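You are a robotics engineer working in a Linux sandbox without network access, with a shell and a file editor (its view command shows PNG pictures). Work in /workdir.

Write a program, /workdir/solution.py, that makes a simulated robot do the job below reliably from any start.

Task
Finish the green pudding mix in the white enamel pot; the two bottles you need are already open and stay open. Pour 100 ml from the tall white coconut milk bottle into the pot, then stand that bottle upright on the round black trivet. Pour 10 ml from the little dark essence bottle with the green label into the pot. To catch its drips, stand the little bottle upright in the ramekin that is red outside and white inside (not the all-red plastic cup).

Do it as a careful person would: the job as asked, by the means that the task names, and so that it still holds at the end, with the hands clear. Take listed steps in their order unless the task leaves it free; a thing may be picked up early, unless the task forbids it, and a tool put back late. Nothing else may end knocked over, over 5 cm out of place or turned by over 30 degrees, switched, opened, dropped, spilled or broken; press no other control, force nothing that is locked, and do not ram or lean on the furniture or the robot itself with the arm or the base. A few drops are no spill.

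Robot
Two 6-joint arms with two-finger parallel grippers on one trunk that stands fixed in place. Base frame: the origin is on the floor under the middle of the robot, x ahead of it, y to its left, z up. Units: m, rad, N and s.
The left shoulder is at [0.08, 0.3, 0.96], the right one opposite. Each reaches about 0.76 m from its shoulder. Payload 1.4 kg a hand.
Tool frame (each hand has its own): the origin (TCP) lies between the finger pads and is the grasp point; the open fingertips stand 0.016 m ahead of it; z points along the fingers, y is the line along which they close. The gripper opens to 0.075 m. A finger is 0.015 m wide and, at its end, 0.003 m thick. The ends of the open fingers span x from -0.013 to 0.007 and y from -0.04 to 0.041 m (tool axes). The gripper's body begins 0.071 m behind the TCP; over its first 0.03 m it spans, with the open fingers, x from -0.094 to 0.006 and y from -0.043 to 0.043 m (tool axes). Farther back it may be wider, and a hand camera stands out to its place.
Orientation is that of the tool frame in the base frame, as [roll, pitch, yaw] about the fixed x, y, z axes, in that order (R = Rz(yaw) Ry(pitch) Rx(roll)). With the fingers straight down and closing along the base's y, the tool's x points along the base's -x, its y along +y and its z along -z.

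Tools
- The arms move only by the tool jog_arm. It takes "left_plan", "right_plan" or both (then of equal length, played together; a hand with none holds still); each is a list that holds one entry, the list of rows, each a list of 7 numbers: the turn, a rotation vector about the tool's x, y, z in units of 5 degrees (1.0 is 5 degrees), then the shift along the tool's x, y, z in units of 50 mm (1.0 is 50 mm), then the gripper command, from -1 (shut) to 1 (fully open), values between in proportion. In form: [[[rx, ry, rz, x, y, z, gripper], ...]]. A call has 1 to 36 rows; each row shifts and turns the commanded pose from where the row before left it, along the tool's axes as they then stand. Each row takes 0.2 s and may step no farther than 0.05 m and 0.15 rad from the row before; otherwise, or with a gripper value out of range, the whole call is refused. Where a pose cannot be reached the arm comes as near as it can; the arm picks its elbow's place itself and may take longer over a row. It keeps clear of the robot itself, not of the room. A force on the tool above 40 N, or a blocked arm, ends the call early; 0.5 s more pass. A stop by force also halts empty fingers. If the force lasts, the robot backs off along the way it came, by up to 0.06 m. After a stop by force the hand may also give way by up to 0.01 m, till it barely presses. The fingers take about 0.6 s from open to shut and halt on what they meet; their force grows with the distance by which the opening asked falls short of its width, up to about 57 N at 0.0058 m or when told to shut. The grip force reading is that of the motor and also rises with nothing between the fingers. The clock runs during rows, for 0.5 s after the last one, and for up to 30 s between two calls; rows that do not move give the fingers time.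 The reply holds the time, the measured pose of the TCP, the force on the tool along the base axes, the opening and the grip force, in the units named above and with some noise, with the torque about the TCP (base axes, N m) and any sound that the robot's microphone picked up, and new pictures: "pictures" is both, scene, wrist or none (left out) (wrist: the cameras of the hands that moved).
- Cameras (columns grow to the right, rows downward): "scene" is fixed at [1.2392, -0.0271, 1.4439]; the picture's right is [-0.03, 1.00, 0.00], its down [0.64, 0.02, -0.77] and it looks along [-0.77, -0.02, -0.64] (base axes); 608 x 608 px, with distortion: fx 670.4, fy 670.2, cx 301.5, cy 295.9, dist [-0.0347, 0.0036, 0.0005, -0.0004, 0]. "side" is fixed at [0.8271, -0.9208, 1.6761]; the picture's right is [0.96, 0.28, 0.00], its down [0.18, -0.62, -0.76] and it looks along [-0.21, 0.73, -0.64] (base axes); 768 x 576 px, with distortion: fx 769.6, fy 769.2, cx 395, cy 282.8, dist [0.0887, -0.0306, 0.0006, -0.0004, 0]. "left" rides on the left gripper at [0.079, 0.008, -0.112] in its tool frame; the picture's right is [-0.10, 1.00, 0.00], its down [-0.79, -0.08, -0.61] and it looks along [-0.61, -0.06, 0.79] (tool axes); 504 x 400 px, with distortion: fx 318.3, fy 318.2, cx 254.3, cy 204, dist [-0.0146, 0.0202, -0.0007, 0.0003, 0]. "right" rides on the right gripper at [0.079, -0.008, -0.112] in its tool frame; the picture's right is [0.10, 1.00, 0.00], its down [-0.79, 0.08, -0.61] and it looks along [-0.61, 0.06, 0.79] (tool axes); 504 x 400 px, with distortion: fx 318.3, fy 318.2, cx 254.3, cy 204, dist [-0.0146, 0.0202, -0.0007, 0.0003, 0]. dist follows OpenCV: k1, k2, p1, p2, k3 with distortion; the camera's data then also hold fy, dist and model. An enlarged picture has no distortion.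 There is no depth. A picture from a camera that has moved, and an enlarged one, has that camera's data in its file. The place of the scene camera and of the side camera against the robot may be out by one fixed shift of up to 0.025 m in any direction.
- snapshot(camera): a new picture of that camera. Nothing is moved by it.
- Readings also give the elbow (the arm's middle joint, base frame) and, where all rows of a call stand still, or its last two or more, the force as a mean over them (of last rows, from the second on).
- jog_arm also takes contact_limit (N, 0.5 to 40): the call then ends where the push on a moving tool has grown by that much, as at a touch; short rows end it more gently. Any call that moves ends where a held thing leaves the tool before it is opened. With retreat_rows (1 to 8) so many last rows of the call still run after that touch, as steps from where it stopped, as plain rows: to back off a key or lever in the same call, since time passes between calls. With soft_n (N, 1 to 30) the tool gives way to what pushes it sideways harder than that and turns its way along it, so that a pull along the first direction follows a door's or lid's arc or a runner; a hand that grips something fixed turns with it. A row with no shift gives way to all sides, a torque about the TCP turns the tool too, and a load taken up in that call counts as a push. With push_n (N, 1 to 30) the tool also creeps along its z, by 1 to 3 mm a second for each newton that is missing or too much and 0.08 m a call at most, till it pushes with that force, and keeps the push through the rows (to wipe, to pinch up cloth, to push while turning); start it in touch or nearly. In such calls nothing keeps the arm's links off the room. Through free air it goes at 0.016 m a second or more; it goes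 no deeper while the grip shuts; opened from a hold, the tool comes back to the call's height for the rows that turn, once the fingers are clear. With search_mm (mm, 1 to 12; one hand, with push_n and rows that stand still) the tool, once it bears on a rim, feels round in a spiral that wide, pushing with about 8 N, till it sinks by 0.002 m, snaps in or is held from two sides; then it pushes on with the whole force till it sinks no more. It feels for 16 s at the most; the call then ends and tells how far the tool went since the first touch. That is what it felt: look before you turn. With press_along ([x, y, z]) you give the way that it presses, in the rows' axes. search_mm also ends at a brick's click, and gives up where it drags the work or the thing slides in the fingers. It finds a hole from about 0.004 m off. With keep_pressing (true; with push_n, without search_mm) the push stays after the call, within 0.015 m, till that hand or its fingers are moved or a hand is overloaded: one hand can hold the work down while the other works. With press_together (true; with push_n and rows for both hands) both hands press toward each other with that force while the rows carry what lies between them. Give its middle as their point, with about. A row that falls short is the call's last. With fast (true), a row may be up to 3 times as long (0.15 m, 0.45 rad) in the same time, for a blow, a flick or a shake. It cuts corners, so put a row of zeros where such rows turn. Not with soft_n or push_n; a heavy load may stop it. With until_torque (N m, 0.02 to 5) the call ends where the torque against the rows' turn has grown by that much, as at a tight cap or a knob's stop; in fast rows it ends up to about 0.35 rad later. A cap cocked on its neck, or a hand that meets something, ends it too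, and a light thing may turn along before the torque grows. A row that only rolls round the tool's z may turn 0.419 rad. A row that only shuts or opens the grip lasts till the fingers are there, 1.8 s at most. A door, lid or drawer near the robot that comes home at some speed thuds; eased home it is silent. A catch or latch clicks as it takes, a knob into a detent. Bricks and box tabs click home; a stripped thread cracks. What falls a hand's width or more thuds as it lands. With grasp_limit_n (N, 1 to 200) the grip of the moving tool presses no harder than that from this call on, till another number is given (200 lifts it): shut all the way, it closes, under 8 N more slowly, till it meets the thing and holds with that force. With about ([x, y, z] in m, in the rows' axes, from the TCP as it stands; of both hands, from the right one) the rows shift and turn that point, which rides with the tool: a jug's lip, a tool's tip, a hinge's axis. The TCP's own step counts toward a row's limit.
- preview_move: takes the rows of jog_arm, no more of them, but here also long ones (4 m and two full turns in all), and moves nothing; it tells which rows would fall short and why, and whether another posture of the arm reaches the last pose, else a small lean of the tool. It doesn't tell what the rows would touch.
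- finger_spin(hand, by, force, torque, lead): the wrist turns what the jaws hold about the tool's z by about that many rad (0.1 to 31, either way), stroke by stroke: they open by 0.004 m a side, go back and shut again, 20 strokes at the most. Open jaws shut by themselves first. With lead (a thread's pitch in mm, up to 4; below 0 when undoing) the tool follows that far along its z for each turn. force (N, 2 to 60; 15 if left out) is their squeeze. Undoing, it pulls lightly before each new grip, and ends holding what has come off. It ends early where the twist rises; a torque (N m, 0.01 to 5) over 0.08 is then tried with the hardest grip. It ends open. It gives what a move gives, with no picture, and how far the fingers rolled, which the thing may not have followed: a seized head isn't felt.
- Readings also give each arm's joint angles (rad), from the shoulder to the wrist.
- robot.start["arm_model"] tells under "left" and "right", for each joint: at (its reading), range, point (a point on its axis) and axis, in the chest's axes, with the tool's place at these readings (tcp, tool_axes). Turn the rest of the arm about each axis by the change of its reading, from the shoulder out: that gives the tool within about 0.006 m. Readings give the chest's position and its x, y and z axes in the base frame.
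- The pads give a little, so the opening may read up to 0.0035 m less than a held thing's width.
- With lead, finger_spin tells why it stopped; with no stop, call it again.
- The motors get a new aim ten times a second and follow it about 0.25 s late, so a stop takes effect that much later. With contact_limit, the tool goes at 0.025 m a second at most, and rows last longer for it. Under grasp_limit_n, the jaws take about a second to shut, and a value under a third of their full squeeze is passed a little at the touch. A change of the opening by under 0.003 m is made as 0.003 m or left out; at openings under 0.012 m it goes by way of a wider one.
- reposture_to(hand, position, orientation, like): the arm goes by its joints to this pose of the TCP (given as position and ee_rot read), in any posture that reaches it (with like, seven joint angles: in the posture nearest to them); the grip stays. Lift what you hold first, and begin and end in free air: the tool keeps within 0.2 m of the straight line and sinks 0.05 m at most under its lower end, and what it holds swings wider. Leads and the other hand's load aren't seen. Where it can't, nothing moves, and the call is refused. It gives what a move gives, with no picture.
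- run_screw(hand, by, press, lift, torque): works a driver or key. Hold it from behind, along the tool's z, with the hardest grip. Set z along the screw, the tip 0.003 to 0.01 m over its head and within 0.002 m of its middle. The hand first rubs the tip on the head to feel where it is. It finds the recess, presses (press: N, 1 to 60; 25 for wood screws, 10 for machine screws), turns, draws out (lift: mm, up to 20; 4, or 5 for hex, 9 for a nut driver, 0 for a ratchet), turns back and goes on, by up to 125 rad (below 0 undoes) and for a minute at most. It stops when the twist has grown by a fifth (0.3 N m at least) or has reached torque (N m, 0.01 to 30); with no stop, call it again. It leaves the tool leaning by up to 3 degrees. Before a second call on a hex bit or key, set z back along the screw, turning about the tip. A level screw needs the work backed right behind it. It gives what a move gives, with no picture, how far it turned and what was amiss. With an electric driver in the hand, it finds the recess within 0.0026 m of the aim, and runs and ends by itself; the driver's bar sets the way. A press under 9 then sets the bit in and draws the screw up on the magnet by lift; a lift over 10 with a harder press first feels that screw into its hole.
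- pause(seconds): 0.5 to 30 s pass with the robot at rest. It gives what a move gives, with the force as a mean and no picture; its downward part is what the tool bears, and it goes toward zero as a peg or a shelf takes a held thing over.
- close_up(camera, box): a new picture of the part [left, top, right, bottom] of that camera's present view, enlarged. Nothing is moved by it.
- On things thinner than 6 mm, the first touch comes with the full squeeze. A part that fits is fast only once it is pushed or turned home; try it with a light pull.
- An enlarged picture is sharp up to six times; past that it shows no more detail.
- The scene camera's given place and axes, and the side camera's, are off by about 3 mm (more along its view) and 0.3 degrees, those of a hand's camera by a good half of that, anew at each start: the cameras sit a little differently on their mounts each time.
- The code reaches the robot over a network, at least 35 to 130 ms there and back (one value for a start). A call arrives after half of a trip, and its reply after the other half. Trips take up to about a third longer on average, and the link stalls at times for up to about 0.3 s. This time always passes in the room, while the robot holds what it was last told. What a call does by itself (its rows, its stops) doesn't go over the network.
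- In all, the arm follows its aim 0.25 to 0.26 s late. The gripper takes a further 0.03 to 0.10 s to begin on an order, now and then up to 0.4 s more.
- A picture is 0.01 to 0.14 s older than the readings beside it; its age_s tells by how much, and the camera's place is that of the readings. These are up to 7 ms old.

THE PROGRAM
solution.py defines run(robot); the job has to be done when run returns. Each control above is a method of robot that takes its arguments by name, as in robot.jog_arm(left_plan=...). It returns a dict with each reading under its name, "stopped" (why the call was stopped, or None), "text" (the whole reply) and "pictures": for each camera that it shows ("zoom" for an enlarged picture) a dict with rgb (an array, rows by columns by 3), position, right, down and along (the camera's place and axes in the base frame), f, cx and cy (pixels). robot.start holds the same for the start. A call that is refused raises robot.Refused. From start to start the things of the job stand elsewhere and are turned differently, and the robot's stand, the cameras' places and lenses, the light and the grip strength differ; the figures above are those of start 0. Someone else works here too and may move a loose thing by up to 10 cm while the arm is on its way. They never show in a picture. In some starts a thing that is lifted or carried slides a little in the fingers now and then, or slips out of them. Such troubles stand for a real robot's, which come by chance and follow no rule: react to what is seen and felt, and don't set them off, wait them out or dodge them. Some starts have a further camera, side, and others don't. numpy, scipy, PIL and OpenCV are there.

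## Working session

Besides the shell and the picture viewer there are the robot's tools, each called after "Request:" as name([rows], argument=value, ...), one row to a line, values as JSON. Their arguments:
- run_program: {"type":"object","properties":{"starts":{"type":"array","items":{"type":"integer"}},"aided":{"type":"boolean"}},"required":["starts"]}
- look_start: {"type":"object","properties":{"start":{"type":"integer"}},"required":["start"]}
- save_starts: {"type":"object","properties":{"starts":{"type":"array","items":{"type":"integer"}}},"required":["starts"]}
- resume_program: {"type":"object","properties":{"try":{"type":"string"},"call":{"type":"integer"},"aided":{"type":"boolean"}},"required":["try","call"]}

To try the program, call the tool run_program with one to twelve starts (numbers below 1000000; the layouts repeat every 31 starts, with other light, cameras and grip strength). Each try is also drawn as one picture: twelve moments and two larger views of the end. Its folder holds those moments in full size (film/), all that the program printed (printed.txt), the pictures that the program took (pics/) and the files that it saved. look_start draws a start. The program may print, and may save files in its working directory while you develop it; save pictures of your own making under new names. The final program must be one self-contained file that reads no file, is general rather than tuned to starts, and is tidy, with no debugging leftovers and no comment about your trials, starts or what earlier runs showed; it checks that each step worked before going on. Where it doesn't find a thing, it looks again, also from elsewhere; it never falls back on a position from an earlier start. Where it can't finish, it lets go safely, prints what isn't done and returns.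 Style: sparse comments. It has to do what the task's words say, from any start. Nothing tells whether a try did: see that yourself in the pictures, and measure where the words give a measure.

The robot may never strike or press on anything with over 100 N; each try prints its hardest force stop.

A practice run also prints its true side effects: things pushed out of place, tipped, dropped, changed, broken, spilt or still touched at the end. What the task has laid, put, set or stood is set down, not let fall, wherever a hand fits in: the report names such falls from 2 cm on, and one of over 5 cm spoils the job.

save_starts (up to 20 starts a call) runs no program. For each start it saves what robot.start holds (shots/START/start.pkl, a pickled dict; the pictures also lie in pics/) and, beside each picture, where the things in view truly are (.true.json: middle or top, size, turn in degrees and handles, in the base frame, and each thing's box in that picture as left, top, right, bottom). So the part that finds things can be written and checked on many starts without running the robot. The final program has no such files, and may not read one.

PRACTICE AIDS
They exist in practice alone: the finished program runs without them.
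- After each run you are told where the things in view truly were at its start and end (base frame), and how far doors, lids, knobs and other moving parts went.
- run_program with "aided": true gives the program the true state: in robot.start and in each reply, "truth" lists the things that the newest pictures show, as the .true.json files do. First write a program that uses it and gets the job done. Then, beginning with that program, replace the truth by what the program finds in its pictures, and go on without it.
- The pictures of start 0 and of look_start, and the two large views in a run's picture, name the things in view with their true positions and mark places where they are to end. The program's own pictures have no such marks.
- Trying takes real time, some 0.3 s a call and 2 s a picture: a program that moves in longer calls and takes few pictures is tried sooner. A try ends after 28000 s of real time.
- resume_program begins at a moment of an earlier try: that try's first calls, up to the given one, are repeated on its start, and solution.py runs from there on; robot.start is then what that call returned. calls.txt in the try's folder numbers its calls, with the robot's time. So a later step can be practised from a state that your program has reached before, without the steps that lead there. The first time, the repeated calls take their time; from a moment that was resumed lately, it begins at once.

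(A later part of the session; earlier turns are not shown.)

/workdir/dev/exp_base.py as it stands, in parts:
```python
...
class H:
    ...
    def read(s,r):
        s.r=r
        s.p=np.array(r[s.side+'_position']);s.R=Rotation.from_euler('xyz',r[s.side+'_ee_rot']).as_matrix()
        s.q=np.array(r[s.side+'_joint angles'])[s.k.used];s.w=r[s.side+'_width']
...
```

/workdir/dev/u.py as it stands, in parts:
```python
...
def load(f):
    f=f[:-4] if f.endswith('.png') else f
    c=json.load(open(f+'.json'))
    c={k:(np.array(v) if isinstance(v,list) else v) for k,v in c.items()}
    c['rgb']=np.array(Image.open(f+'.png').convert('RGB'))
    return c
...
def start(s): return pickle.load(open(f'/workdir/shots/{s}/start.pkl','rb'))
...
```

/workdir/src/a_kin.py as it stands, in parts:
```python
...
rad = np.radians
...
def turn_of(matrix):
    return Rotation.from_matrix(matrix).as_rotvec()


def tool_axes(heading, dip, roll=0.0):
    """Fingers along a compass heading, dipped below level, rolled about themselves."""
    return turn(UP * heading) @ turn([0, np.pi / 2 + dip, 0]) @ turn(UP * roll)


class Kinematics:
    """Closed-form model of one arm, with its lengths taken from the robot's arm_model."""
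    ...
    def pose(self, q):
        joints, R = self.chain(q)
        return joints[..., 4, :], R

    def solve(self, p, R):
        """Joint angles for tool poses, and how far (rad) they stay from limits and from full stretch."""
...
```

View /workdir/dev/m.png

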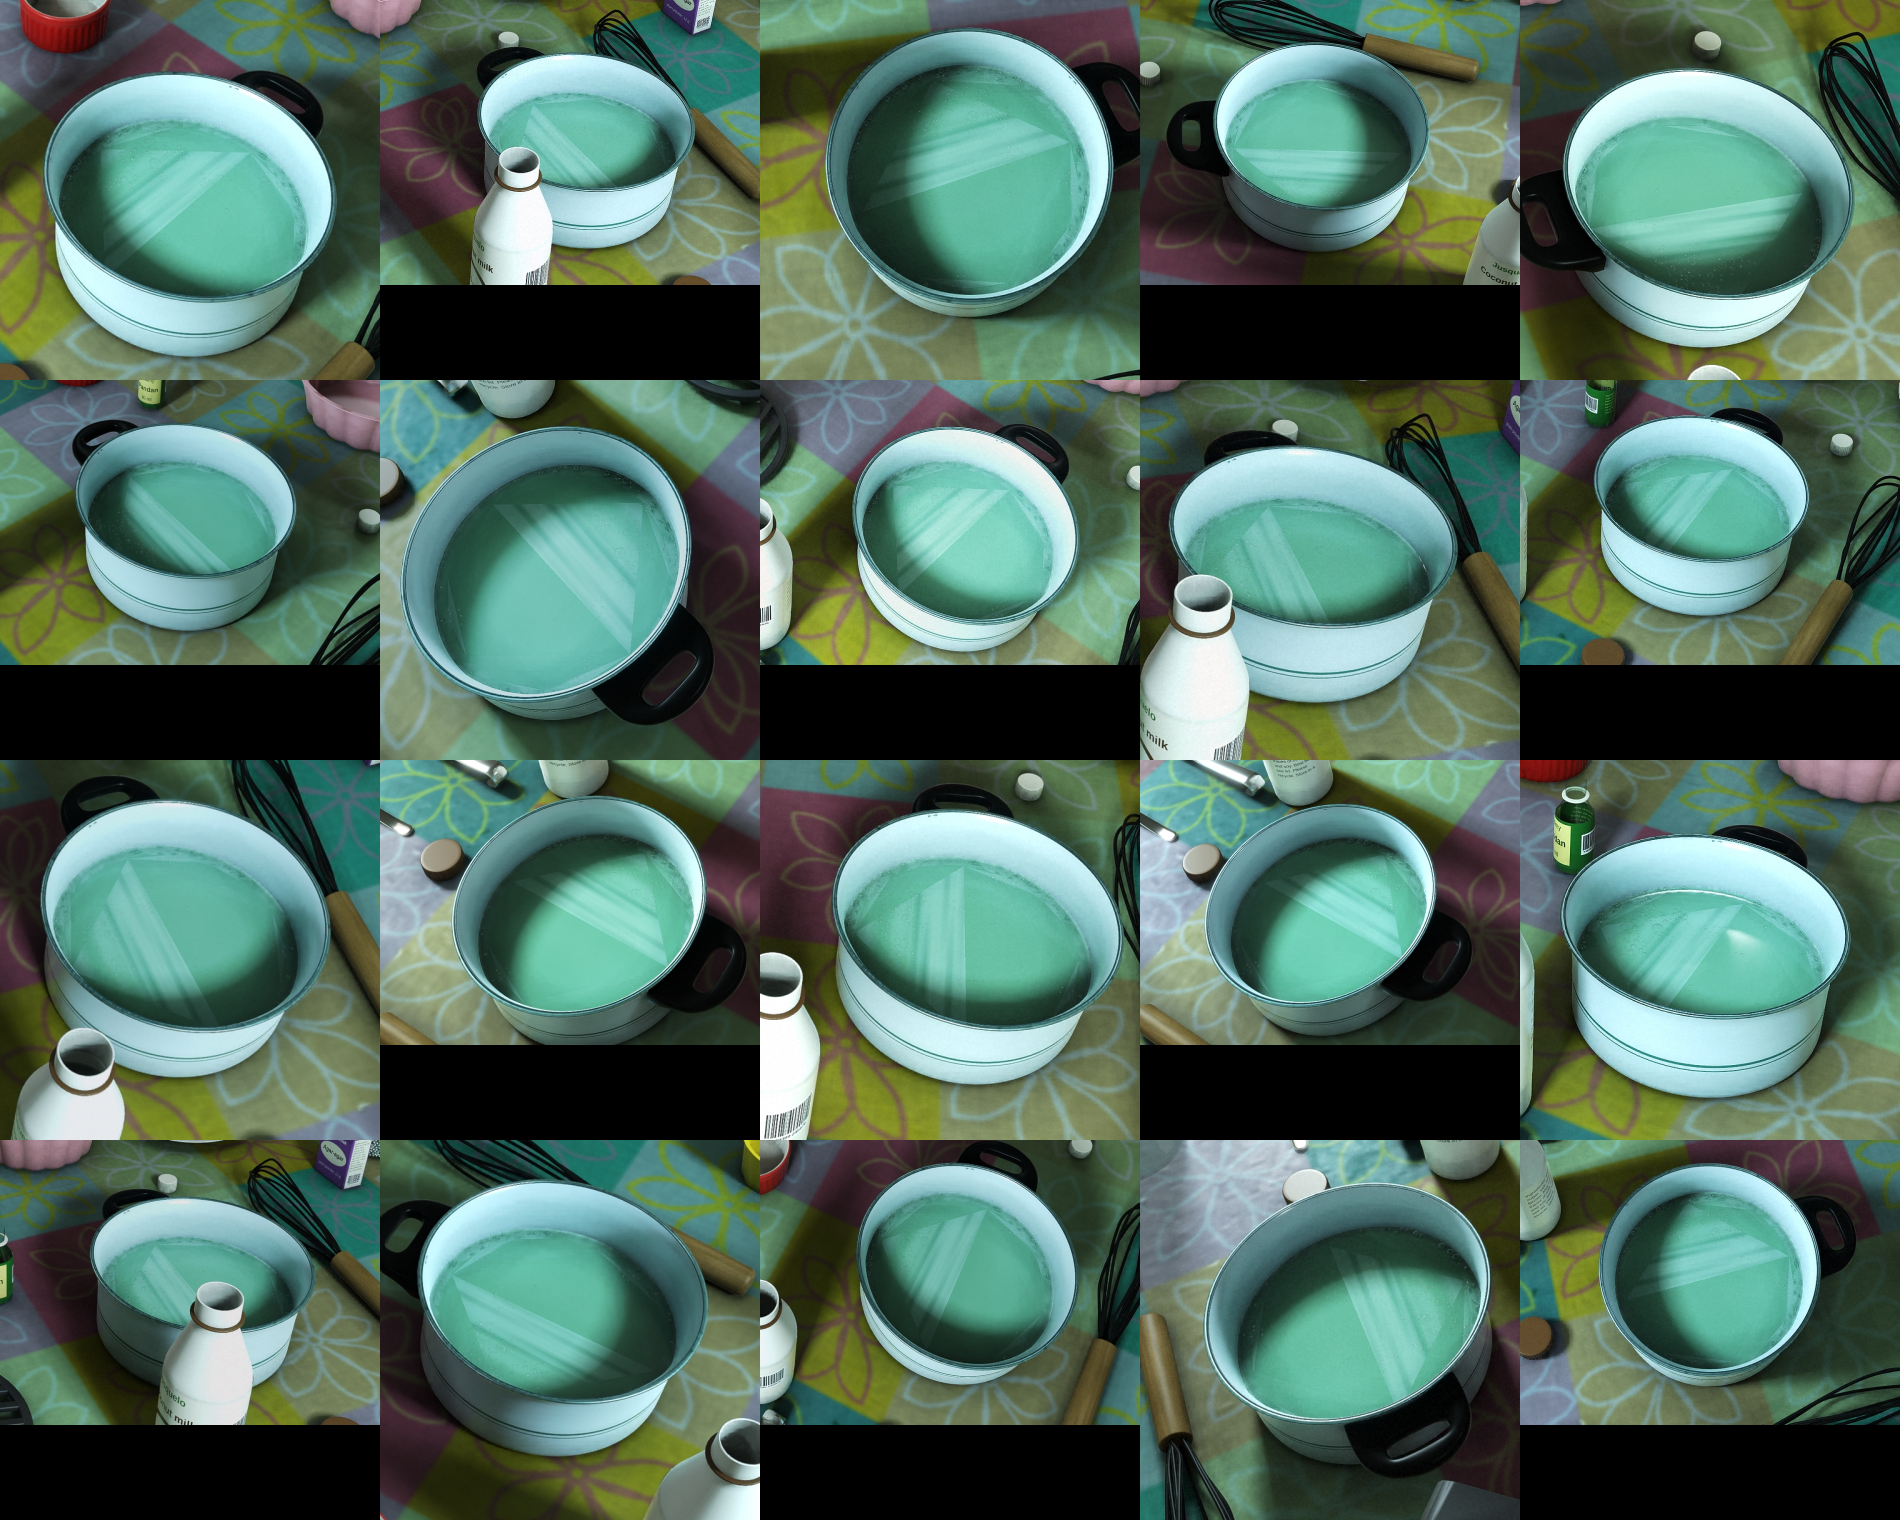

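```bash
cd /workdir; cat > dev/e7.py <<'E'
def run(robot):
    A=[H(robot,'left'),H(robot,'right')];log=[]
    def both(Q,n,tag,hold=0):
        plan={}
        for h,q1 in zip(A,Q):
            q0=h.k.solve(*h.aim)[0];rows=[]
            for p,R in zip(*h.k.pose(np.linspace(q0,q1,n+1)[1:])):
                rows.append([*map(float,turn_of(h.aim[1].T@R)/rad(5)),*map(float,h.aim[1].T@(p-h.aim[0])/0.05),1.0]);h.aim=(p,R)
            plan[h.side+'_plan']=[rows+[[0]*6+[1.0]]*hold]
        r=robot.jog_arm(**plan)
        if r['stopped'] or 'reach' in r['text']: print(tag,r['stopped'],[l for l in r['text'].split('\n') if 'reach' in l])
        for h,q1 in zip(A,Q):
            h.read(r);log.append((tag,h.side,q1.copy(),h.q.copy(),h.p,h.R,r['time_s'],r[h.side+'_wrist_force']))
    def at(h,r,z,dip,az=0):
        az=az*np.sign(h.k.base[1])
        return h.k.solve(h.k.base*[1,1,0]+[r*np.cos(az),r*np.sin(az),z],tool_axes(az,rad(dip)))[0]
    def wiggle(Q,tag):
        for d in (0.06,0,-0.06,0,0.006,0.012,0.024,0.012,0.0,-0.012):
            both([q+d*np.array([1,1,-1,1,1,1]) for q in Q],2 if d in(0.06,-0.06,0) else 1,tag+' %.3f'%d)
        both([q+d*np.array([1,1,-1,1,1,1]) for q in Q],1,tag+' wait',hold=3)
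    Q=[at(h,0.4,1.06,45) for h in A]
    both(Q,12,'up');wiggle(Q,'a')
    for h in A:
        q=at(h,0.3,1.04,45,0.6);p,R=h.k.pose(q)
        r=robot.reposture_to(hand=h.side,position=p.tolist(),orientation=Rotation.from_matrix(R).as_euler('xyz').tolist())
        h.aim=(p,R);h.read(r);print('repost',r['time_s'],(q-h.q).round(3),[l for l in r['text'].split('\n') if not l.startswith(('left_','right_','chest'))])
    both(Q,12,'up2');wiggle(Q,'b')
    Q=[at(h,0.73,1.06,12,-0.15) for h in A]
    both(Q,14,'out');wiggle(Q,'c')
    for r_ in (0.74,0.75,0.755,0.76,0.762):
        both([at(h,r_,1.02,12,-0.15) for h in A],3,'far %.3f'%r_)
    pickle.dump(log,open('log.pkl','wb'))
E
cat src/a_kin.py dev/exp_base.py dev/e7.py > solution.py
```

```text
(no output)
```

Request:
run_program(starts=[0,5,12], aided=true)

```text
start 0: the program ran to its end; ended at 49 s after 43 calls; force stops 0; side effects: none; picture: runs/009_start0/film.png
truly, at the start (base frame, m): coconut milk bottle middle [0.706, -0.119, 0.859], turned -64.0 degrees; enamel pot middle [0.722, 0.099, 0.806], turned -45.0 degrees; trivet top [0.63, -0.282, 0.778], turned 121.0 degrees; pandan essence bottle middle [0.375, 0.162, 0.805], turned 10.0 degrees; ramekin middle [0.477, -0.008, 0.783], turned -29.0 degrees; fluted pudding mould middle [0.423, 0.338, 0.795], turned -45.0 degrees; gas knob middle [0.224, 0.421, 0.807], turned to 0.0 degrees (shut 0.0, open 170.0); cartridge cover middle [0.347, 0.533, 0.842], turned to -0.0 degrees (shut 0.0, open 120.0); cartridge lock middle [0.366, 0.525, 0.798], slid to 0.0 (shut 0.0, open 0.01); trivet middle [0.63, -0.282, 0.769], turned 121.0 degrees; banana slice middle [0.567, 0.448, 0.768], turned -167.0 degrees; lid middle [0.622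, 0.297, 0.767], turned -45.0 degrees; banana slice middle [0.547, 0.477, 0.768], turned -150.0 degrees; banana slice middle [0.601, 0.439, 0.768], turned -178.0 degrees; banana slice middle [0.58, 0.482, 0.768], turned -141.0 degrees; banana slice middle [0.55, 0.512, 0.768], turned 125.0 degrees
truly, at the end (base frame, m): coconut milk bottle middle [0.706, -0.119, 0.859], turned -64.0 degrees; enamel pot middle [0.722, 0.099, 0.806], turned -45.0 degrees; trivet top [0.63, -0.282, 0.778], turned 121.0 degrees; pandan essence bottle middle [0.375, 0.162, 0.805], turned 10.0 degrees; ramekin middle [0.477, -0.008, 0.783], turned -29.0 degrees; whisk middle [0.823, 0.219, 0.784], turned -47.0 degrees; agar box flap middle [0.817, 0.407, 0.835], turned to -0.0 degrees (shut 0.0, open 150.0); lid middle [0.87, -0.049, 0.768], turned -45.0 degrees; trivet middle [0.63, -0.282, 0.769], turned 121.0 degrees; ladle middle [0.914, -0.241, 0.802], turned -56.0 degrees; lid middle [0.622, 0.297, 0.767], turned -45.0 degrees; spoon middle [0.969, -0.163, 0.769], turned -45.0 degrees; box of agar powder middle [0.819, 0.409, 0.797], turned -45.0 degrees; yellow pudding cup middle [1.006, 0.228, 0.783], turned -45.0 degrees; lid middle [0.852, 0.513, 0.879], turned -45.0 degrees; measuring jug middle [1.073, -0.066, 0.832], turned -35.0 degrees
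truly, parts that move: gas knob turns from 0 (shut) to 170 (open) degrees: 0 at the start, 0 to 0 on the way, 0 at the end; cartridge cover turns from 0 (shut) to 120 (open) degrees: -0 at the start, -0 to -0 on the way, -0 at the end; cartridge lock slides from 0 (shut) to 10 (open) mm: 0 at the start, 0 to 0 on the way, 0 at the end; agar box flap turns from 0 (shut) to 150 (open) degrees: -0 at the start, -0 to -0 on the way, -0 at the end; agar box flap turns from 0 (shut) to 150 (open) degrees: -0 at the start, -0 to -0 on the way, -0 at the end; agar box flap turns from 0 (shut) to 150 (open) degrees: 110 at the start, 110 to 110 on the way, 110 at the end
repost 14.2 [-0.007 -0.009  0.013  0.009 -0.012 -0.009] ['time_s: 14.2']
repost 15.3 [-0.003 -0.007  0.007  0.002 -0.002  0.009] ['time_s: 15.3']
out stopped in row 14 (left hand): the arm was blocked; the commanded pose is now the measured one []

start 5: the program ran to its end; ended at 51 s after 43 calls; force stops 1, the hardest at 40 N; side effects: none; picture: runs/009_start5/film.png
truly, at the start (base frame, m): coconut milk bottle middle [0.721, -0.028, 0.859], turned -45.0 degrees; enamel pot middle [0.665, 0.132, 0.806], turned 46.0 degrees; trivet top [0.557, -0.102, 0.778], turned -46.0 degrees; pandan essence bottle middle [0.358, 0.208, 0.805], turned -146.0 degrees; ramekin middle [0.383, -0.011, 0.783], turned -124.0 degrees; fluted pudding mould middle [0.387, 0.444, 0.795], turned -45.0 degrees; lid middle [0.587, 0.403, 0.767], turned -45.0 degrees; trivet middle [0.557, -0.102, 0.769], turned -46.0 degrees; banana slice middle [0.531, 0.554, 0.768], turned -167.0 degrees; gas knob middle [0.189, 0.527, 0.807], turned to 0.0 degrees (shut 0.0, open 170.0); banana slice middle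 [0.565, 0.545, 0.768], turned -178.0 degrees; banana slice middle [0.511, 0.583, 0.768], turned -150.0 degrees; banana slice middle [0.544, 0.588, 0.768], turned -141.0 degrees; banana slice middle [0.597, 0.56, 0.768], turned 141.0 degrees; cartridge lock middle [0.331, 0.631, 0.798], slid to 0.0 (shut 0.0, open 0.01); cartridge cover middle [0.312, 0.64, 0.842], turned to -0.0 degrees (shut 0.0, open 120.0)
truly, at the end (base frame, m): coconut milk bottle middle [0.721, -0.028, 0.859], turned -45.0 degrees; enamel pot middle [0.665, 0.132, 0.806], turned 46.0 degrees; trivet top [0.557, -0.102, 0.778], turned -46.0 degrees; pandan essence bottle middle [0.358, 0.208, 0.805], turned -146.0 degrees; ramekin middle [0.383, -0.011, 0.783], turned -124.0 degrees; ladle middle [0.878, -0.135, 0.802], turned -56.0 degrees; spoon middle [0.933, -0.057, 0.769], turned -45.0 degrees; trivet middle [0.557, -0.102, 0.769], turned -46.0 degrees; lid middle [0.834, 0.057, 0.768], turned -45.0 degrees; whisk middle [0.788, 0.325, 0.784], turned -47.0 degrees; measuring jug middle [1.037, 0.04, 0.832], turned -35.0 degrees; yellow pudding cup middle [0.97, 0.334, 0.783], turned -45.0 degrees; orange pudding cup middle [1.039, 0.27, 0.783], turned -28.0 degrees; kitchen scale middle [1.114, -0.279, 0.769], turned -45.0 degrees; lid middle [0.587, 0.403, 0.767], turned -45.0 degrees; agar box flap middle [0.781, 0.513, 0.835], turned to -0.0 degrees (shut 0.0, open 150.0)
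truly, parts that move: gas knob turns from 0 (shut) to 170 (open) degrees: 0 at the start, 0 to 0 on the way, 0 at the end; cartridge lock slides from 0 (shut) to 10 (open) mm: 0 at the start, 0 to 0 on the way, 0 at the end; cartridge cover turns from 0 (shut) to 120 (open) degrees: -0 at the start, -0 to -0 on the way, -0 at the end; agar box flap turns from 0 (shut) to 150 (open) degrees: -0 at the start, -0 to -0 on the way, -0 at the end
repost 14.8 [-0.003 -0.009  0.009  0.009 -0.002  0.002] ['time_s: 14.8']
repost 16.0 [-0.005 -0.006  0.008 -0.     0.002  0.01 ] ['time_s: 16.0']
c 0.060 stopped in row 2 (right hand): the arm was blocked; the commanded pose is now the measured one []
c 0.000 stopped in row 2 (right hand): the force on the tool passed its limit at 40 N (the readings are from after the stop); the commanded pose is now the measured one []

start 12: the program ran to its end; ended at 48 s after 43 calls; force stops 0; side effects: none; picture: runs/009_start12/film.png
truly, at the start (base frame, m): coconut milk bottle middle [0.721, -0.099, 0.859], turned -45.0 degrees; enamel pot middle [0.636, 0.129, 0.806], turned -53.0 degrees; trivet top [0.528, -0.124, 0.778], turned 122.0 degrees; pandan essence bottle middle [0.375, 0.173, 0.805], turned 83.0 degrees; ramekin middle [0.322, 0.052, 0.783], turned 132.0 degrees; fluted pudding mould middle [0.387, 0.373, 0.795], turned -45.0 degrees; lid middle [0.587, 0.332, 0.767], turned -45.0 degrees; trivet middle [0.528, -0.124, 0.769], turned 122.0 degrees; banana slice middle [0.531, 0.484, 0.768], turned -167.0 degrees; banana slice middle [0.511, 0.512, 0.768], turned -150.0 degrees; banana slice middle [0.565, 0.475, 0.768], turned -178.0 degrees; gas knob middle [0.189, 0.456, 0.807], turned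 to 0.0 degrees (shut 0.0, open 170.0); cartridge lock middle [0.331, 0.56, 0.798], slid to 0.0 (shut 0.0, open 0.01); cartridge cover middle [0.312, 0.569, 0.842], turned to -0.0 degrees (shut 0.0, open 120.0); banana slice middle [0.544, 0.518, 0.768], turned -141.0 degrees; banana slice middle [0.515, 0.547, 0.768], turned 125.0 degrees
truly, at the end (base frame, m): coconut milk bottle middle [0.721, -0.099, 0.859], turned -45.0 degrees; enamel pot middle [0.636, 0.129, 0.806], turned -53.0 degrees; trivet top [0.528, -0.124, 0.778], turned 122.0 degrees; pandan essence bottle middle [0.375, 0.173, 0.805], turned 83.0 degrees; ramekin middle [0.322, 0.052, 0.783], turned 132.0 degrees; whisk middle [0.788, 0.255, 0.784], turned -47.0 degrees; ladle middle [0.878, -0.206, 0.802], turned -56.0 degrees; spoon middle [0.933, -0.127, 0.769], turned -45.0 degrees; lid middle [0.834, -0.014, 0.768], turned -45.0 degrees; yellow pudding cup middle [0.97, 0.263, 0.783], turned -45.0 degrees; agar box flap middle [0.781, 0.442, 0.835], turned to -0.0 degrees (shut 0.0, open 150.0); box of agar powder middle [0.783, 0.444, 0.797], turned -45.0 degrees; measuring jug middle [1.037, -0.03, 0.832], turned -35.0 degrees; lid middle [0.587, 0.332, 0.767], turned -45.0 degrees; trivet middle [0.528, -0.124, 0.769], turned 122.0 degrees; lid middle [0.909, 0.484, 0.824], turned -45.0 degrees
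truly, parts that move: gas knob turns from 0 (shut) to 170 (open) degrees: 0 at the start, 0 to 0 on the way, 0 at the end; cartridge lock slides from 0 (shut) to 10 (open) mm: 0 at the start, 0 to 0 on the way, 0 at the end; cartridge cover turns from 0 (shut) to 120 (open) degrees: -0 at the start, -0 to -0 on the way, -0 at the end; agar box flap turns from 0 (shut) to 150 (open) degrees: -0 at the start, -0 to -0 on the way, -0 at the end
repost 14.2 [-0.003 -0.006  0.009  0.003 -0.012 -0.002] ['time_s: 14.2']
repost 15.3 [-0.003 -0.007  0.007  0.005 -0.     0.007] ['time_s: 15.3']
```

```bash
cd /workdir; cat > dev/t.py <<'E'
exec(open('/workdir/dev/v.py').read())
np.set_printoptions(linewidth=200)
for s in (12,5,0):
    log=pickle.load(open(f'runs/009_start{s}/log.pkl','rb'))
    st=start(s);K={a:Kinematics(st['arm_model'][a],np.array(st['chest position'])) for a in('left','right')}
    print('start',s)
    for l,r in zip(log[::2],log[1::2]):
        if s!=12 and l[0][0] not in 'ocf': continue
        print(l[0].ljust(9),'%5.1f'%l[6],*[str(((x[2]-x[3])*1000).round().astype(int)).ljust(31)+str(((x[4]-K[x[1]].pose(x[2])[0])*1000).round().astype(int)).ljust(15)+'%.1f'%(np.linalg.norm(K[x[1]].pose(x[3])[0]-x[4])*1000) for x in (l,r)],l[2].round(2) if l[0][0] in 'of' else '')
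E
python dev/t.py
```

```text
start 12
up          3.0 [ 2 -7 -1 -9 -2  3]            [-1  1 -4]     0.2 [ 2 -9  4 -5  2  3]            [ 1  0 -3]     0.5 
a 0.060     3.9 [  4  13 -14   6   6   4]      [-2  1  0]     0.5 [  1  12 -18  15   1   4]      [-1  0  1]     0.9 
a 0.000     5.0 [ -2 -10   6 -10  -7  -7]      [ 0  0 -3]     0.1 [ -2 -11   9 -12  -5  -5]      [ 0  0 -2]     0.3 
a -0.060    6.0 [ -4  -9  10 -15 -11  -6]      [ 0  0 -1]     0.7 [-1 -8  6 -8  0 -4]            [ 0  0 -1]     0.7 
a 0.000     6.9 [ 3  7 -6  2  4  3]            [-1  1  1]     0.7 [  3   8 -10   5   5   7]      [-1 -1  0]     0.6 
a 0.006     7.7 [  6  13 -12   8   8   8]      [-1  2  1]     0.3 [ 4  5 -6  4  4  4]            [-1 -1  0]     0.4 
a 0.012     8.4 [  3  11 -13  10   3   7]      [-1  1  1]     0.3 [  5  10 -12  10   9   7]      [-1 -1  1]     0.3 
a 0.024     9.2 [  5   9 -11   7   7   7]      [-1  1  0]     0.2 [  7   8 -13  10  10  10]      [-1 -2 -1]     0.2 
a 0.012     9.9 [-2 -2  1 -2 -2 -2]            [ 0 -1  0]     0.6 [ 2 -3 -1  0  5  0]            [ 0  0 -2]     0.6 
a 0.000    10.9 [-2 -8  6 -5 -3 -5]            [ 1  0 -1]     0.5 [ -3 -15  11  -9  -7  -7]      [ 1  0 -3]     0.4 
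a -0.012   11.7 [-3 -6  3 -5 -5 -5]            [ 0 -1 -2]     0.3 [ -2 -13   9  -8  -1  -9]      [ 1  1 -2]     0.7 
a wait     13.0 [-3 -6  3 -5 -5 -5]            [ 0 -1 -2]     0.4 [ -2 -13   9  -8  -1  -9]      [ 1  1 -2]     0.6 
up2        18.2 [-3  6 -9  0 -2  0]            [-2 -1 -1]     0.2 [  2  10 -17   5   2  -9]      [-3  0 -2]     0.3 
b 0.060    19.2 [  1  12 -12  11   6   6]      [-1  0  1]     0.6 [ 1  9 -7  6 -1  6]            [-1 -1  1]     0.5 
b 0.000    20.2 [ -5 -14  13  -9  -7  -2]      [ 2 -1 -1]     0.6 [-2 -9  7 -7 -3 -3]            [ 0  0 -2]     0.5 
b -0.060   21.1 [ -8 -12  12 -15  -7  -8]      [ 1 -2 -2]     0.5 [-2 -6  4 -9 -4 -1]            [-1  0 -2]     0.4 
b 0.000    22.1 [  0   9 -13   9   0   5]      [-1  0  0]     0.2 [ 3 10 -8  5  4  5]            [-2 -1  1]     0.7 
b 0.006    22.8 [  3  13 -17  15   4   4]      [-1  1  0]     0.4 [  4  14 -14  11   8   8]      [-2 -1  1]     0.4 
b 0.012    23.6 [  5  12 -16  14   9  10]      [-1  1  1]     0.4 [  5  13 -13   9   9   5]      [-2 -1  1]     0.5 
b 0.024    24.4 [  5  10 -11   7  10   8]      [-1  1  1]     0.4 [  3  11 -10   7   7   7]      [-2 -1  1]     0.4 
b 0.012    25.1 [-2 -2  1 -5  2  0]            [-1 -1 -1]     0.5 [-2 -3  4 -7 -2 -2]            [-1  1  0]     0.8 
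b 0.000    26.1 [ -7 -10   8 -10  -7 -12]      [ 0 -2 -2]     0.3 [ -7 -13  13 -10  -5  -5]      [ 1  2 -1]     0.6 
b -0.012   26.8 [ -5 -10   6  -8  -5  -7]      [ 0 -1 -3]     0.4 [ -3 -11   9 -12  -5  -5]      [ 0  1 -2]     1.1 
b wait     28.2 [ -5 -10   4  -8  -5  -7]      [ 0 -1 -3]     0.5 [ -3  -9   9 -12  -5  -5]      [ 0  1 -2]     0.7 
out        31.5 [   3   93 -151   84    2    2][-3  2 15]     0.5 [  3  13 -59   9   0   5]      [ -1  -2 -16]  0.4 [0.15 1.19 0.24 0.35 1.57 0.  ]
c 0.060    32.8 [   1  106 -211  107    3    6][-1  1  2]     0.3 [   1  106 -198  108    6    9][-1  1  8]     1.0 
c 0.000    33.8 [ -4  37 -92  38  -7  -3]      [-1 -2 -7]     1.1 [ -2  -8 -40  -8  -7  -5]      [ -1   0 -26]  0.4 
c -0.060   34.7 [  -3   37 -112   52   -4   -4][  0  -1 -14]  1.0 [  -1   45 -109   49   -2   -6][-1  0 -7]     0.6 
c 0.000    36.0 [  2  36 -55  44  11   3]      [ 0 -1 10]     0.5 [   3   76 -159   91    7    5][ 0 -2  1]     0.6 
c 0.006    36.7 [  2  26 -98  39   3   6]      [  1   2 -18]  0.7 [   6   85 -179   89   11    6][-2 -3 -3]     0.3 
c 0.012    37.5 [   3   44 -125   64    9    9][  1   2 -12]  0.9 [   1   89 -167   91    2    9][-1 -1  6]     0.5 
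c 0.024    38.4 [   3   60 -114   57    7    5][-1  2  3]     0.5 [   1   74 -137   81    0    8][ 0 -2  7]     0.5 
c 0.012    39.2 [ -4  48 -46  43  -4  -5]      [-1 -2 21]     1.4 [ -4  13 -62   0   2   0]      [ -3   3 -20]  1.2 
c 0.000    40.2 [ -4  27 -25  12  -3  -3]      [-2 -2 11]     0.3 [ -4 -20  12 -17  -5  -5]      [  0   2 -12]  0.2 
c -0.012   40.9 [-5 18 -8 -2 -8 -7]            [-2 -2  9]     0.9 [-3  3  2  6  0 -7]            [0 2 4]        0.6 
c wait     42.3 [-5 18 -6 -2 -8 -7]            [-2 -2 11]     1.2 [-2  3  2  6  0 -7]            [0 2 4]        0.8 
far 0.740  43.5 [  2   1 -55  10   4   2]      [ -1   1 -22]  0.3 [   3   92 -136   86    9    3][-2 -1 21]     0.9 [0.15 1.27 0.24 0.27 1.57 0.  ]
far 0.750  44.6 [  2  32 -92  42   5   2]      [  0   1 -10]  0.8 [   3   66 -143   74    9    3][-1 -1 -3]     0.5 [0.15 1.28 0.24 0.26 1.57 0.  ]
far 0.755  45.8 [  2  43 -58  34   4   2]      [-1  1 11]     0.3 [   3   68 -143   71    9    3][-1 -1 -3]     0.3 [0.15 1.28 0.24 0.26 1.57 0.  ]
far 0.760  46.9 [  2  44 -62  30   4   2]      [-1  1  9]     1.0 [   3   71 -145   70    9    3][-2 -1 -1]     0.4 [0.15 1.28 0.24 0.26 1.57 0.  ]
far 0.762  48.1 [   2   31 -106   43    5    2][ -1   1 -17]  0.2 [   3   67 -148   79    9    3][-1 -1 -4]     0.2 [0.15 1.28 0.24 0.26 1.57 0.  ]
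start 5
out        33.0 [  2  44 -51  26   4   3]      [-2  2 13]     0.5 [  3  53 -81  53   2   0]      [-1 -3 13]     0.8 [0.15 1.19 0.24 0.35 1.57 0.  ]
c 0.060    34.6 [   1   84 -136   72    6    6][-1  0 12]     0.6 [   4   68 -263   92   10    2][ -4  -2 -52]  0.5 
c 0.000    35.6 [-44  24 -67  10 -45 -38]      [ -6 -25 -12]  0.2 [ -44   -8 -249   23  -36  -44][ -15   25 -114]0.6 
c -0.060   36.6 [ -51   25 -119   32  -53  -41][ -4 -29 -31]  0.6 [ -48  -14 -222   19  -48  -29][  -9   27 -108]0.6 
c 0.000    37.6 [ -47   52 -102   30  -42  -35][ -8 -27  -3]  0.7 [ -40   32 -315   58  -31  -33][ -17   22 -108]0.8 
c 0.006    38.4 [ -45   53 -112   44  -43  -39][ -7 -26  -5]  0.4 [ -38   45 -316   61  -27  -39][ -17   21 -100]1.2 
c 0.012    39.2 [-47  28 -62  15 -38 -37]      [ -6 -28  -6]  1.0 [ -37   46 -313   62  -23  -40][-17  22 -98]  0.5 
c 0.024    40.1 [ -48   62 -168   69  -42  -37][ -7 -29 -18]  1.1 [ -41   44 -301   53  -30  -37][-17  23 -95]  0.6 
c 0.012    41.0 [-54  33 -53  19 -49 -46]      [ -8 -32   2]  1.3 [ -46   21 -278   41  -38  -44][ -17   26 -103]0.5 
c 0.000    42.1 [-54  -4 -58  -9 -54 -47]      [ -7 -31 -31]  0.3 [ -49   11 -252   18  -40  -45][ -17   28 -103]0.5 
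c -0.012   43.1 [ -52   26 -108   28  -52  -47][ -6 -31 -26]  0.5 [ -50  -15 -216   17  -50  -43][ -13   28 -105]0.6 
c wait     44.5 [ -52   26 -108   30  -52  -47][ -6 -31 -26]  0.6 [ -50  -13 -217   17  -50  -43][ -13   28 -105]0.5 
far 0.740  45.9 [ -45   82 -151   59  -42  -37][ -8 -28   1]  0.9 [ -42   32 -324   75  -35  -37][ -21   24 -112]0.8 [0.15 1.27 0.24 0.27 1.57 0.  ]
far 0.750  47.1 [ -45   82 -158   58  -42  -37][ -9 -27  -1]  0.9 [ -44   37 -346   69  -36  -37][ -25   24 -118]0.3 [0.15 1.28 0.24 0.26 1.57 0.  ]
far 0.755  48.3 [ -47   90 -189   76  -42  -37][ -9 -28  -7]  0.4 [ -44   42 -357   73  -36  -37][ -26   23 -119]0.4 [0.15 1.28 0.24 0.26 1.57 0.  ]
far 0.760  49.5 [ -47   88 -184   73  -42  -37][ -9 -28  -6]  0.5 [ -44   43 -360   75  -36  -37][ -26   23 -120]0.6 [0.15 1.28 0.24 0.26 1.57 0.  ]
far 0.762  50.7 [ -47   89 -182   72  -42  -37][ -9 -28  -6]  0.7 [ -44   44 -364   77  -36  -37][ -26   23 -120]0.4 [0.15 1.28 0.24 0.26 1.57 0.  ]
start 0
out        32.4 [  3  22 -44   0   0   3]      [-2  3 -5]     0.9 [   5   39 -100   30    5    2][ -2  -4 -11]  0.8 [0.15 1.19 0.24 0.35 1.57 0.  ]
c 0.060    33.5 [   4  103 -199   84    3   11][-2  4  0]     0.6 [   6   75 -173   77   10    8][  0  -4 -10]  0.5 
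c 0.000    34.4 [  2  44 -58  16  -2   0]      [-3  2  8]     0.2 [  2 -31 -11 -16  -3  -5]      [  1  -2 -30]  0.1 
c -0.060   35.4 [ -1  17  24 -13  -9  -1]      [-4  1 21]     0.6 [  3 -28   3 -27   0  -6]      [  1  -2 -24]  0.5 
c 0.000    36.5 [  3  -1 -65 -19   2   7]      [ -2   3 -34]  0.8 [   7   51 -125   54    9    5][-1 -4 -9]     0.8 
c 0.006    37.2 [   8   22 -113    4    8    8][ -3   6 -35]  0.6 [   9   61 -138   55    8    3][-1 -5 -8]     0.5 
c 0.012    38.2 [   7   56 -147   45    3    9][ -2   5 -18]  0.3 [  8  11 -36  -9  10   9]      [ -1  -5 -10]  0.6 
c 0.024    39.1 [   8   58 -124   38   12    7][-2  5 -8]     0.8 [  8  35 -95  24  10   1]      [ -1  -5 -13]  0.6 
c 0.012    40.0 [  0  60 -81  36   2   0]      [-3  0 14]     0.4 [  1 -36  -6 -40   2  -5]      [ -2  -1 -37]  0.5 
c 0.000    40.9 [ -2  13 -46  -9  -7  -3]      [ -2  -1 -14]  0.5 [  0 -12   6 -12  -5  -5]      [ 0 -1 -8]     0.4 
c -0.012   42.2 [  0  34 -29   5  -1  -3]      [-3  1 11]     0.7 [   0   58 -108   56   -3    0][-2 -2  5]     1.2 
c wait     43.5 [  0 -29 -19 -40  -1  -3]      [ -2   1 -38]  0.4 [   0   52 -109   44   -3    0][-2 -2 -5]     1.4 
far 0.740  44.7 [   7   81 -175   68    7    7][-3  5 -7]     0.9 [   7   66 -140   48    7    2][-3 -5 -7]     0.5 [0.15 1.27 0.24 0.27 1.57 0.  ]
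far 0.750  45.9 [   7   73 -165   60    9    7][ -3   5 -11]  0.8 [   7   68 -140   51    5    3][-3 -5 -6]     0.6 [0.15 1.28 0.24 0.26 1.57 0.  ]
far 0.755  47.0 [   7   78 -167   59    9    7][-3  5 -9]     0.5 [   7   69 -139   53    5    3][-2 -5 -3]     0.5 [0.15 1.28 0.24 0.26 1.57 0.  ]
far 0.760  48.2 [   7   94 -203   81    7    7][-4  5 -9]     0.8 [   7   66 -146   55    5    3][-2 -5 -9]     0.3 [0.15 1.28 0.24 0.26 1.57 0.  ]
far 0.762  49.5 [   7  102 -214   87    7    7][-4  4 -7]     0.7 [  7  49 -97  36   5   3]      [-1 -5 -3]     0.4 [0.15 1.28 0.24 0.26 1.57 0.  ]
```

View /workdir/runs/009_start5/film.png

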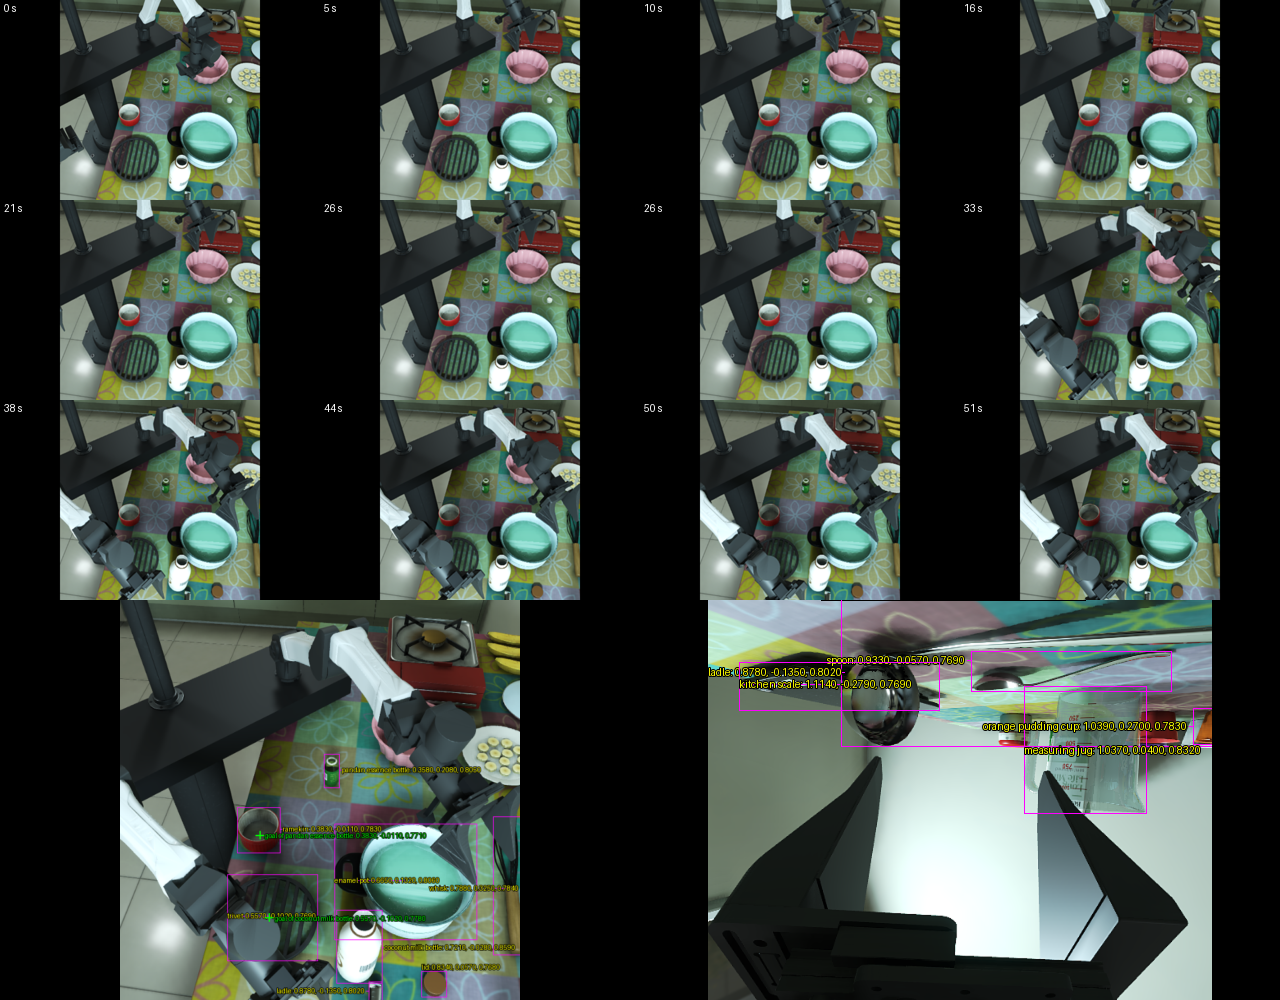

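```bash
cd /workdir
python - <<'E'
s=open('/workdir/dev/e7.py').read()
i=s.index("    Q=[at(h,0.4")
s=s[:i]+'''    both([at(h,0.4,1.1,45) for h in A],12,'up')
    def Q(e,d=0,roll=0): return [np.array([0,1.2-(e-0.24)/2+d,e,1.745-1.2-(e-0.24)/2,1.571+0.3*(h.side=='left'),roll]) for h in A]
    both(Q(0.9),14,'out')
    for e in (0.7,0.62,0.56,0.52,0.48,0.44,0.40,0.36):
        both(Q(e),2,'e %.2f'%e);both(Q(e,-0.04,0.2),3,'  up');both(Q(e,-0.04,0.2),1,'  wait',hold=2);both(Q(e),3,'  down')
    pickle.dump(log,open('log.pkl','wb'))
'''
open('/workdir/dev/e8.py','w').write(s)
E
cat src/a_kin.py dev/exp_base.py dev/e8.py > solution.py
```

```text
(no output)
```

Request:
run_program(starts=[5], aided=true)

```text
start 5: the program ran to its end; ended at 44 s after 34 calls; force stops 2, the hardest at 40 N; side effects: none; picture: runs/010_start5/film.png
truly, at the start (base frame, m): coconut milk bottle middle [0.721, -0.028, 0.859], turned -45.0 degrees; enamel pot middle [0.665, 0.132, 0.806], turned 46.0 degrees; trivet top [0.557, -0.102, 0.778], turned -46.0 degrees; pandan essence bottle middle [0.358, 0.208, 0.805], turned -146.0 degrees; ramekin middle [0.383, -0.011, 0.783], turned -124.0 degrees; fluted pudding mould middle [0.387, 0.444, 0.795], turned -45.0 degrees; lid middle [0.587, 0.403, 0.767], turned -45.0 degrees; trivet middle [0.557, -0.102, 0.769], turned -46.0 degrees; banana slice middle [0.531, 0.554, 0.768], turned -167.0 degrees; gas knob middle [0.189, 0.527, 0.807], turned to 0.0 degrees (shut 0.0, open 170.0); banana slice middle [0.565, 0.545, 0.768], turned -178.0 degrees; banana slice middle [0.511, 0.583, 0.768], turned -150.0 degrees; banana slice middle [0.544, 0.588, 0.768], turned -141.0 degrees; banana slice middle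 [0.597, 0.56, 0.768], turned 141.0 degrees; cartridge lock middle [0.331, 0.631, 0.798], slid to 0.0 (shut 0.0, open 0.01); cartridge cover middle [0.312, 0.64, 0.842], turned to -0.0 degrees (shut 0.0, open 120.0)
truly, at the end (base frame, m): coconut milk bottle middle [0.721, -0.028, 0.859], turned -45.0 degrees; enamel pot middle [0.665, 0.132, 0.806], turned 46.0 degrees; trivet top [0.557, -0.102, 0.778], turned -46.0 degrees; pandan essence bottle middle [0.358, 0.208, 0.805], turned -146.0 degrees; ramekin middle [0.383, -0.011, 0.783], turned -124.0 degrees; whisk middle [0.788, 0.325, 0.784], turned -47.0 degrees; agar box flap middle [0.781, 0.513, 0.835], turned to -0.0 degrees (shut 0.0, open 150.0); ladle middle [0.878, -0.135, 0.802], turned -56.0 degrees; box of agar powder middle [0.783, 0.515, 0.797], turned -45.0 degrees; lid middle [0.587, 0.403, 0.767], turned -45.0 degrees; lid middle [0.817, 0.619, 0.879], turned -45.0 degrees; yellow pudding cup middle [0.97, 0.334, 0.783], turned -45.0 degrees; lid middle [0.909, 0.555, 0.824], turned -45.0 degrees; agar box flap middle [0.987, 0.506, 0.852], turned to 110.0 degrees (shut 0.0, open 150.0); trivet middle [0.557, -0.102, 0.769], turned -46.0 degrees; empty agar box middle [0.972, 0.491, 0.797], turned -45.0 degrees
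truly, parts that move: gas knob turns from 0 (shut) to 170 (open) degrees: 0 at the start, 0 to 0 on the way, 0 at the end; cartridge lock slides from 0 (shut) to 10 (open) mm: 0 at the start, 0 to 0 on the way, 0 at the end; cartridge cover turns from 0 (shut) to 120 (open) degrees: -0 at the start, -0 to -0 on the way, -0 at the end; agar box flap turns from 0 (shut) to 150 (open) degrees: -0 at the start, -0 to -0 on the way, -0 at the end; agar box flap turns from 0 (shut) to 150 (open) degrees: 110 at the start, 110 to 110 on the way, 110 at the end
  down stopped in row 3 (right hand): the force on the tool passed its limit at 40 N (the readings are from after the stop); the commanded pose is now the measured one []
  up stopped in row 2 (right hand): the force on the tool passed its limit at 40 N (the readings are from after the stop); the commanded pose is now the measured one []
```

```bash
cd /workdir; cat > dev/t.py <<'E'
exec(open('/workdir/dev/v.py').read())
np.set_printoptions(linewidth=200)
for s in (5,):
    log=pickle.load(open(f'runs/010_start{s}/log.pkl','rb'))
    st=start(s);K={a:Kinematics(st['arm_model'][a],np.array(st['chest position'])) for a in('left','right')}
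    for l,r in zip(log[::2],log[1::2]):
        print(l[0].ljust(7),'%5.1f'%l[6],*[str(((x[2]-x[3])*1000).round().astype(int)).ljust(27)+str(((x[4]-K[x[1]].pose(x[2])[0])*1000).round().astype(int)).ljust(14) for x in (l,r)])
E
python dev/t.py
```

```text
up        3.0 [ -2 -10  -4 -13   2   0]  [-2 -1 -7]     [ -3 -10   3 -14  -2   2]  [-1  1 -5]    
out       6.5 [ -2  18 -20   0   7  -2]  [-3 -2  2]     [ 0 13 -8 -7  4  0]        [-2  1  4]    
e 0.70    7.5 [ -2  22 -28  22   5  -2]  [-1 -2  6]     [  0  17 -28  11   4   0]  [-2  1  1]    
  up      8.7 [  0 -16 -12  10   3   6]  [  1   0 -14]  [  0 -21  -7   3   5   5]  [  1   0 -16] 
  wait    9.9 [  0 -16 -12  10   2   6]  [  1   0 -14]  [  0 -21  -7   3   5   5]  [  1   0 -16] 
  down   11.3 [-2 21 -7  4  0 -7]        [-1 -2 11]     [ 0 17 -3  6  4 -3]        [ 0  1 11]    
e 0.62   12.4 [ 0 13 -7  4  0 -7]        [-1 -1  7]     [  0  19 -21  18   4  -3]  [0 1 8]       
  up     13.6 [ -3 -18   4  -1  -2   8]  [  1  -2 -10]  [ -2 -21   9  -6   2   6]  [  1   1 -12] 
  wait   14.8 [ -2 -16   2  -1  -2   8]  [  1   0 -10]  [ -2 -20   7  -6   2   6]  [  1   1 -11] 
  down   16.4 [-2 12  4 -1  2 -3]        [ 0 -2  9]     [ -2  22 -29   9   2  -7]  [-2  1  4]    
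e 0.56   17.5 [ 0  9  0  3  2 -3]        [0 0 6]        [ -3  26 -32  20   0  -5]  [-1  3  7]    
  up     18.7 [  0 -11  -7   3   2   5]  [  1   0 -10]  [-3 -9 -4 -2 -2  1]        [ 0  2 -7]    
  wait   19.9 [  0 -12  -7   3   2   5]  [  1   0 -10]  [-3 -9 -4 -2  0  1]        [ 0  2 -8]    
  down   21.2 [ 2 15 -5  3  3 -5]        [-1  0  8]     [  0   0  21 -16   0  -3]  [-1  1  6]    
e 0.52   22.2 [  0  20 -19  11   2  -5]  [-1  0  6]     [-2  2 23 -7  2 -3]        [ 1  2 10]    
  up     23.4 [  0 -24   5  -5   0   6]  [  1   1 -15]  [ -2 -22   0  -3   0   6]  [  1   1 -16] 
  wait   24.6 [  0 -24   7  -5   0   6]  [  1   1 -14]  [ -2 -22   0  -3   0   6]  [  1   1 -16] 
  down   25.9 [  0  15 -16  11   0  -5]  [0 0 6]        [ 0 13  5 -2  0 -2]        [-1  1 11]    
e 0.48   27.1 [  0  19 -19  13   0  -5]  [0 0 7]        [-2 19 -7 15  0 -3]        [ 1  2 13]    
  up     28.3 [  0 -12   5  -8  -2   5]  [ 0  0 -8]     [ -2 -16  -5  -3   2   3]  [  0   2 -14] 
  wait   29.5 [  0 -14   5  -8  -2   5]  [ 0  0 -8]     [ -2 -16  -3  -1   2   5]  [  1   1 -12] 
  down   30.7 [ 0 15 -3  3  2 -9]        [-1  0  9]     [ 0 22 -7  6  2 -5]        [-1  1 14]    
e 0.44   31.7 [  0  18 -14   7   2  -9]  [-1  0  7]     [ -2  13 -24  10   2  -7]  [-1  1  0]    
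  up     32.9 [  0 -27  37 -28   0   1]  [ 0  0 -7]     [ -3  18 -19  12   0   5]  [-1  2  6]    
  wait   34.1 [  0 -26  37 -28   0   1]  [ 1  0 -7]     [  0   6 -49   0   0   5]  [ -4   1 -18] 
  down   35.2 [   0   -7   70  -44    0 -134][ 0 -5 17]     [  -2   16  -52    3    2 -122][ -4   7 -11] 
e 0.40   36.2 [   2   13   26  -25    0 -134][-1 -5 16]     [  -2   48  -78    2    2 -122][-8  7 -2]    
  up     37.1 [ -2 -39  72 -57   0  50]  [-2  1 -6]     [ -3 -34 -75 -22   0  69]  [ -7  -1 -61] 
  wait   38.3 [ -2 -37  44 -43   0  52]  [ -1   1 -15]  [ -3 -27 -78 -11   0  67]  [ -6  -1 -55] 
  down   39.6 [  0 -32  75 -55   2  51]  [-2  2  1]     [  -2   19 -115    9    0   68][ -9  -2 -36] 
e 0.36   40.6 [  0 -14  35 -35   2  51]  [-2  2 -1]     [  -2   39 -151   29    0   68][-10  -2 -34] 
  up     41.9 [  0 -38  70 -54   2  62]  [-2  3 -6]     [  -2   13 -103    2    2   76][ -7  -1 -37] 
  wait   43.1 [ -2 -38  76 -53   2  62]  [-2  2 -3]     [ -3   7 -94  -5   0  76]  [ -7  -1 -38] 
  down   44.3 [  0   0 -31 -11   3  51]  [ -4   2 -15]  [  -3   18 -129   24   -2   68][ -8  -1 -40] 
```

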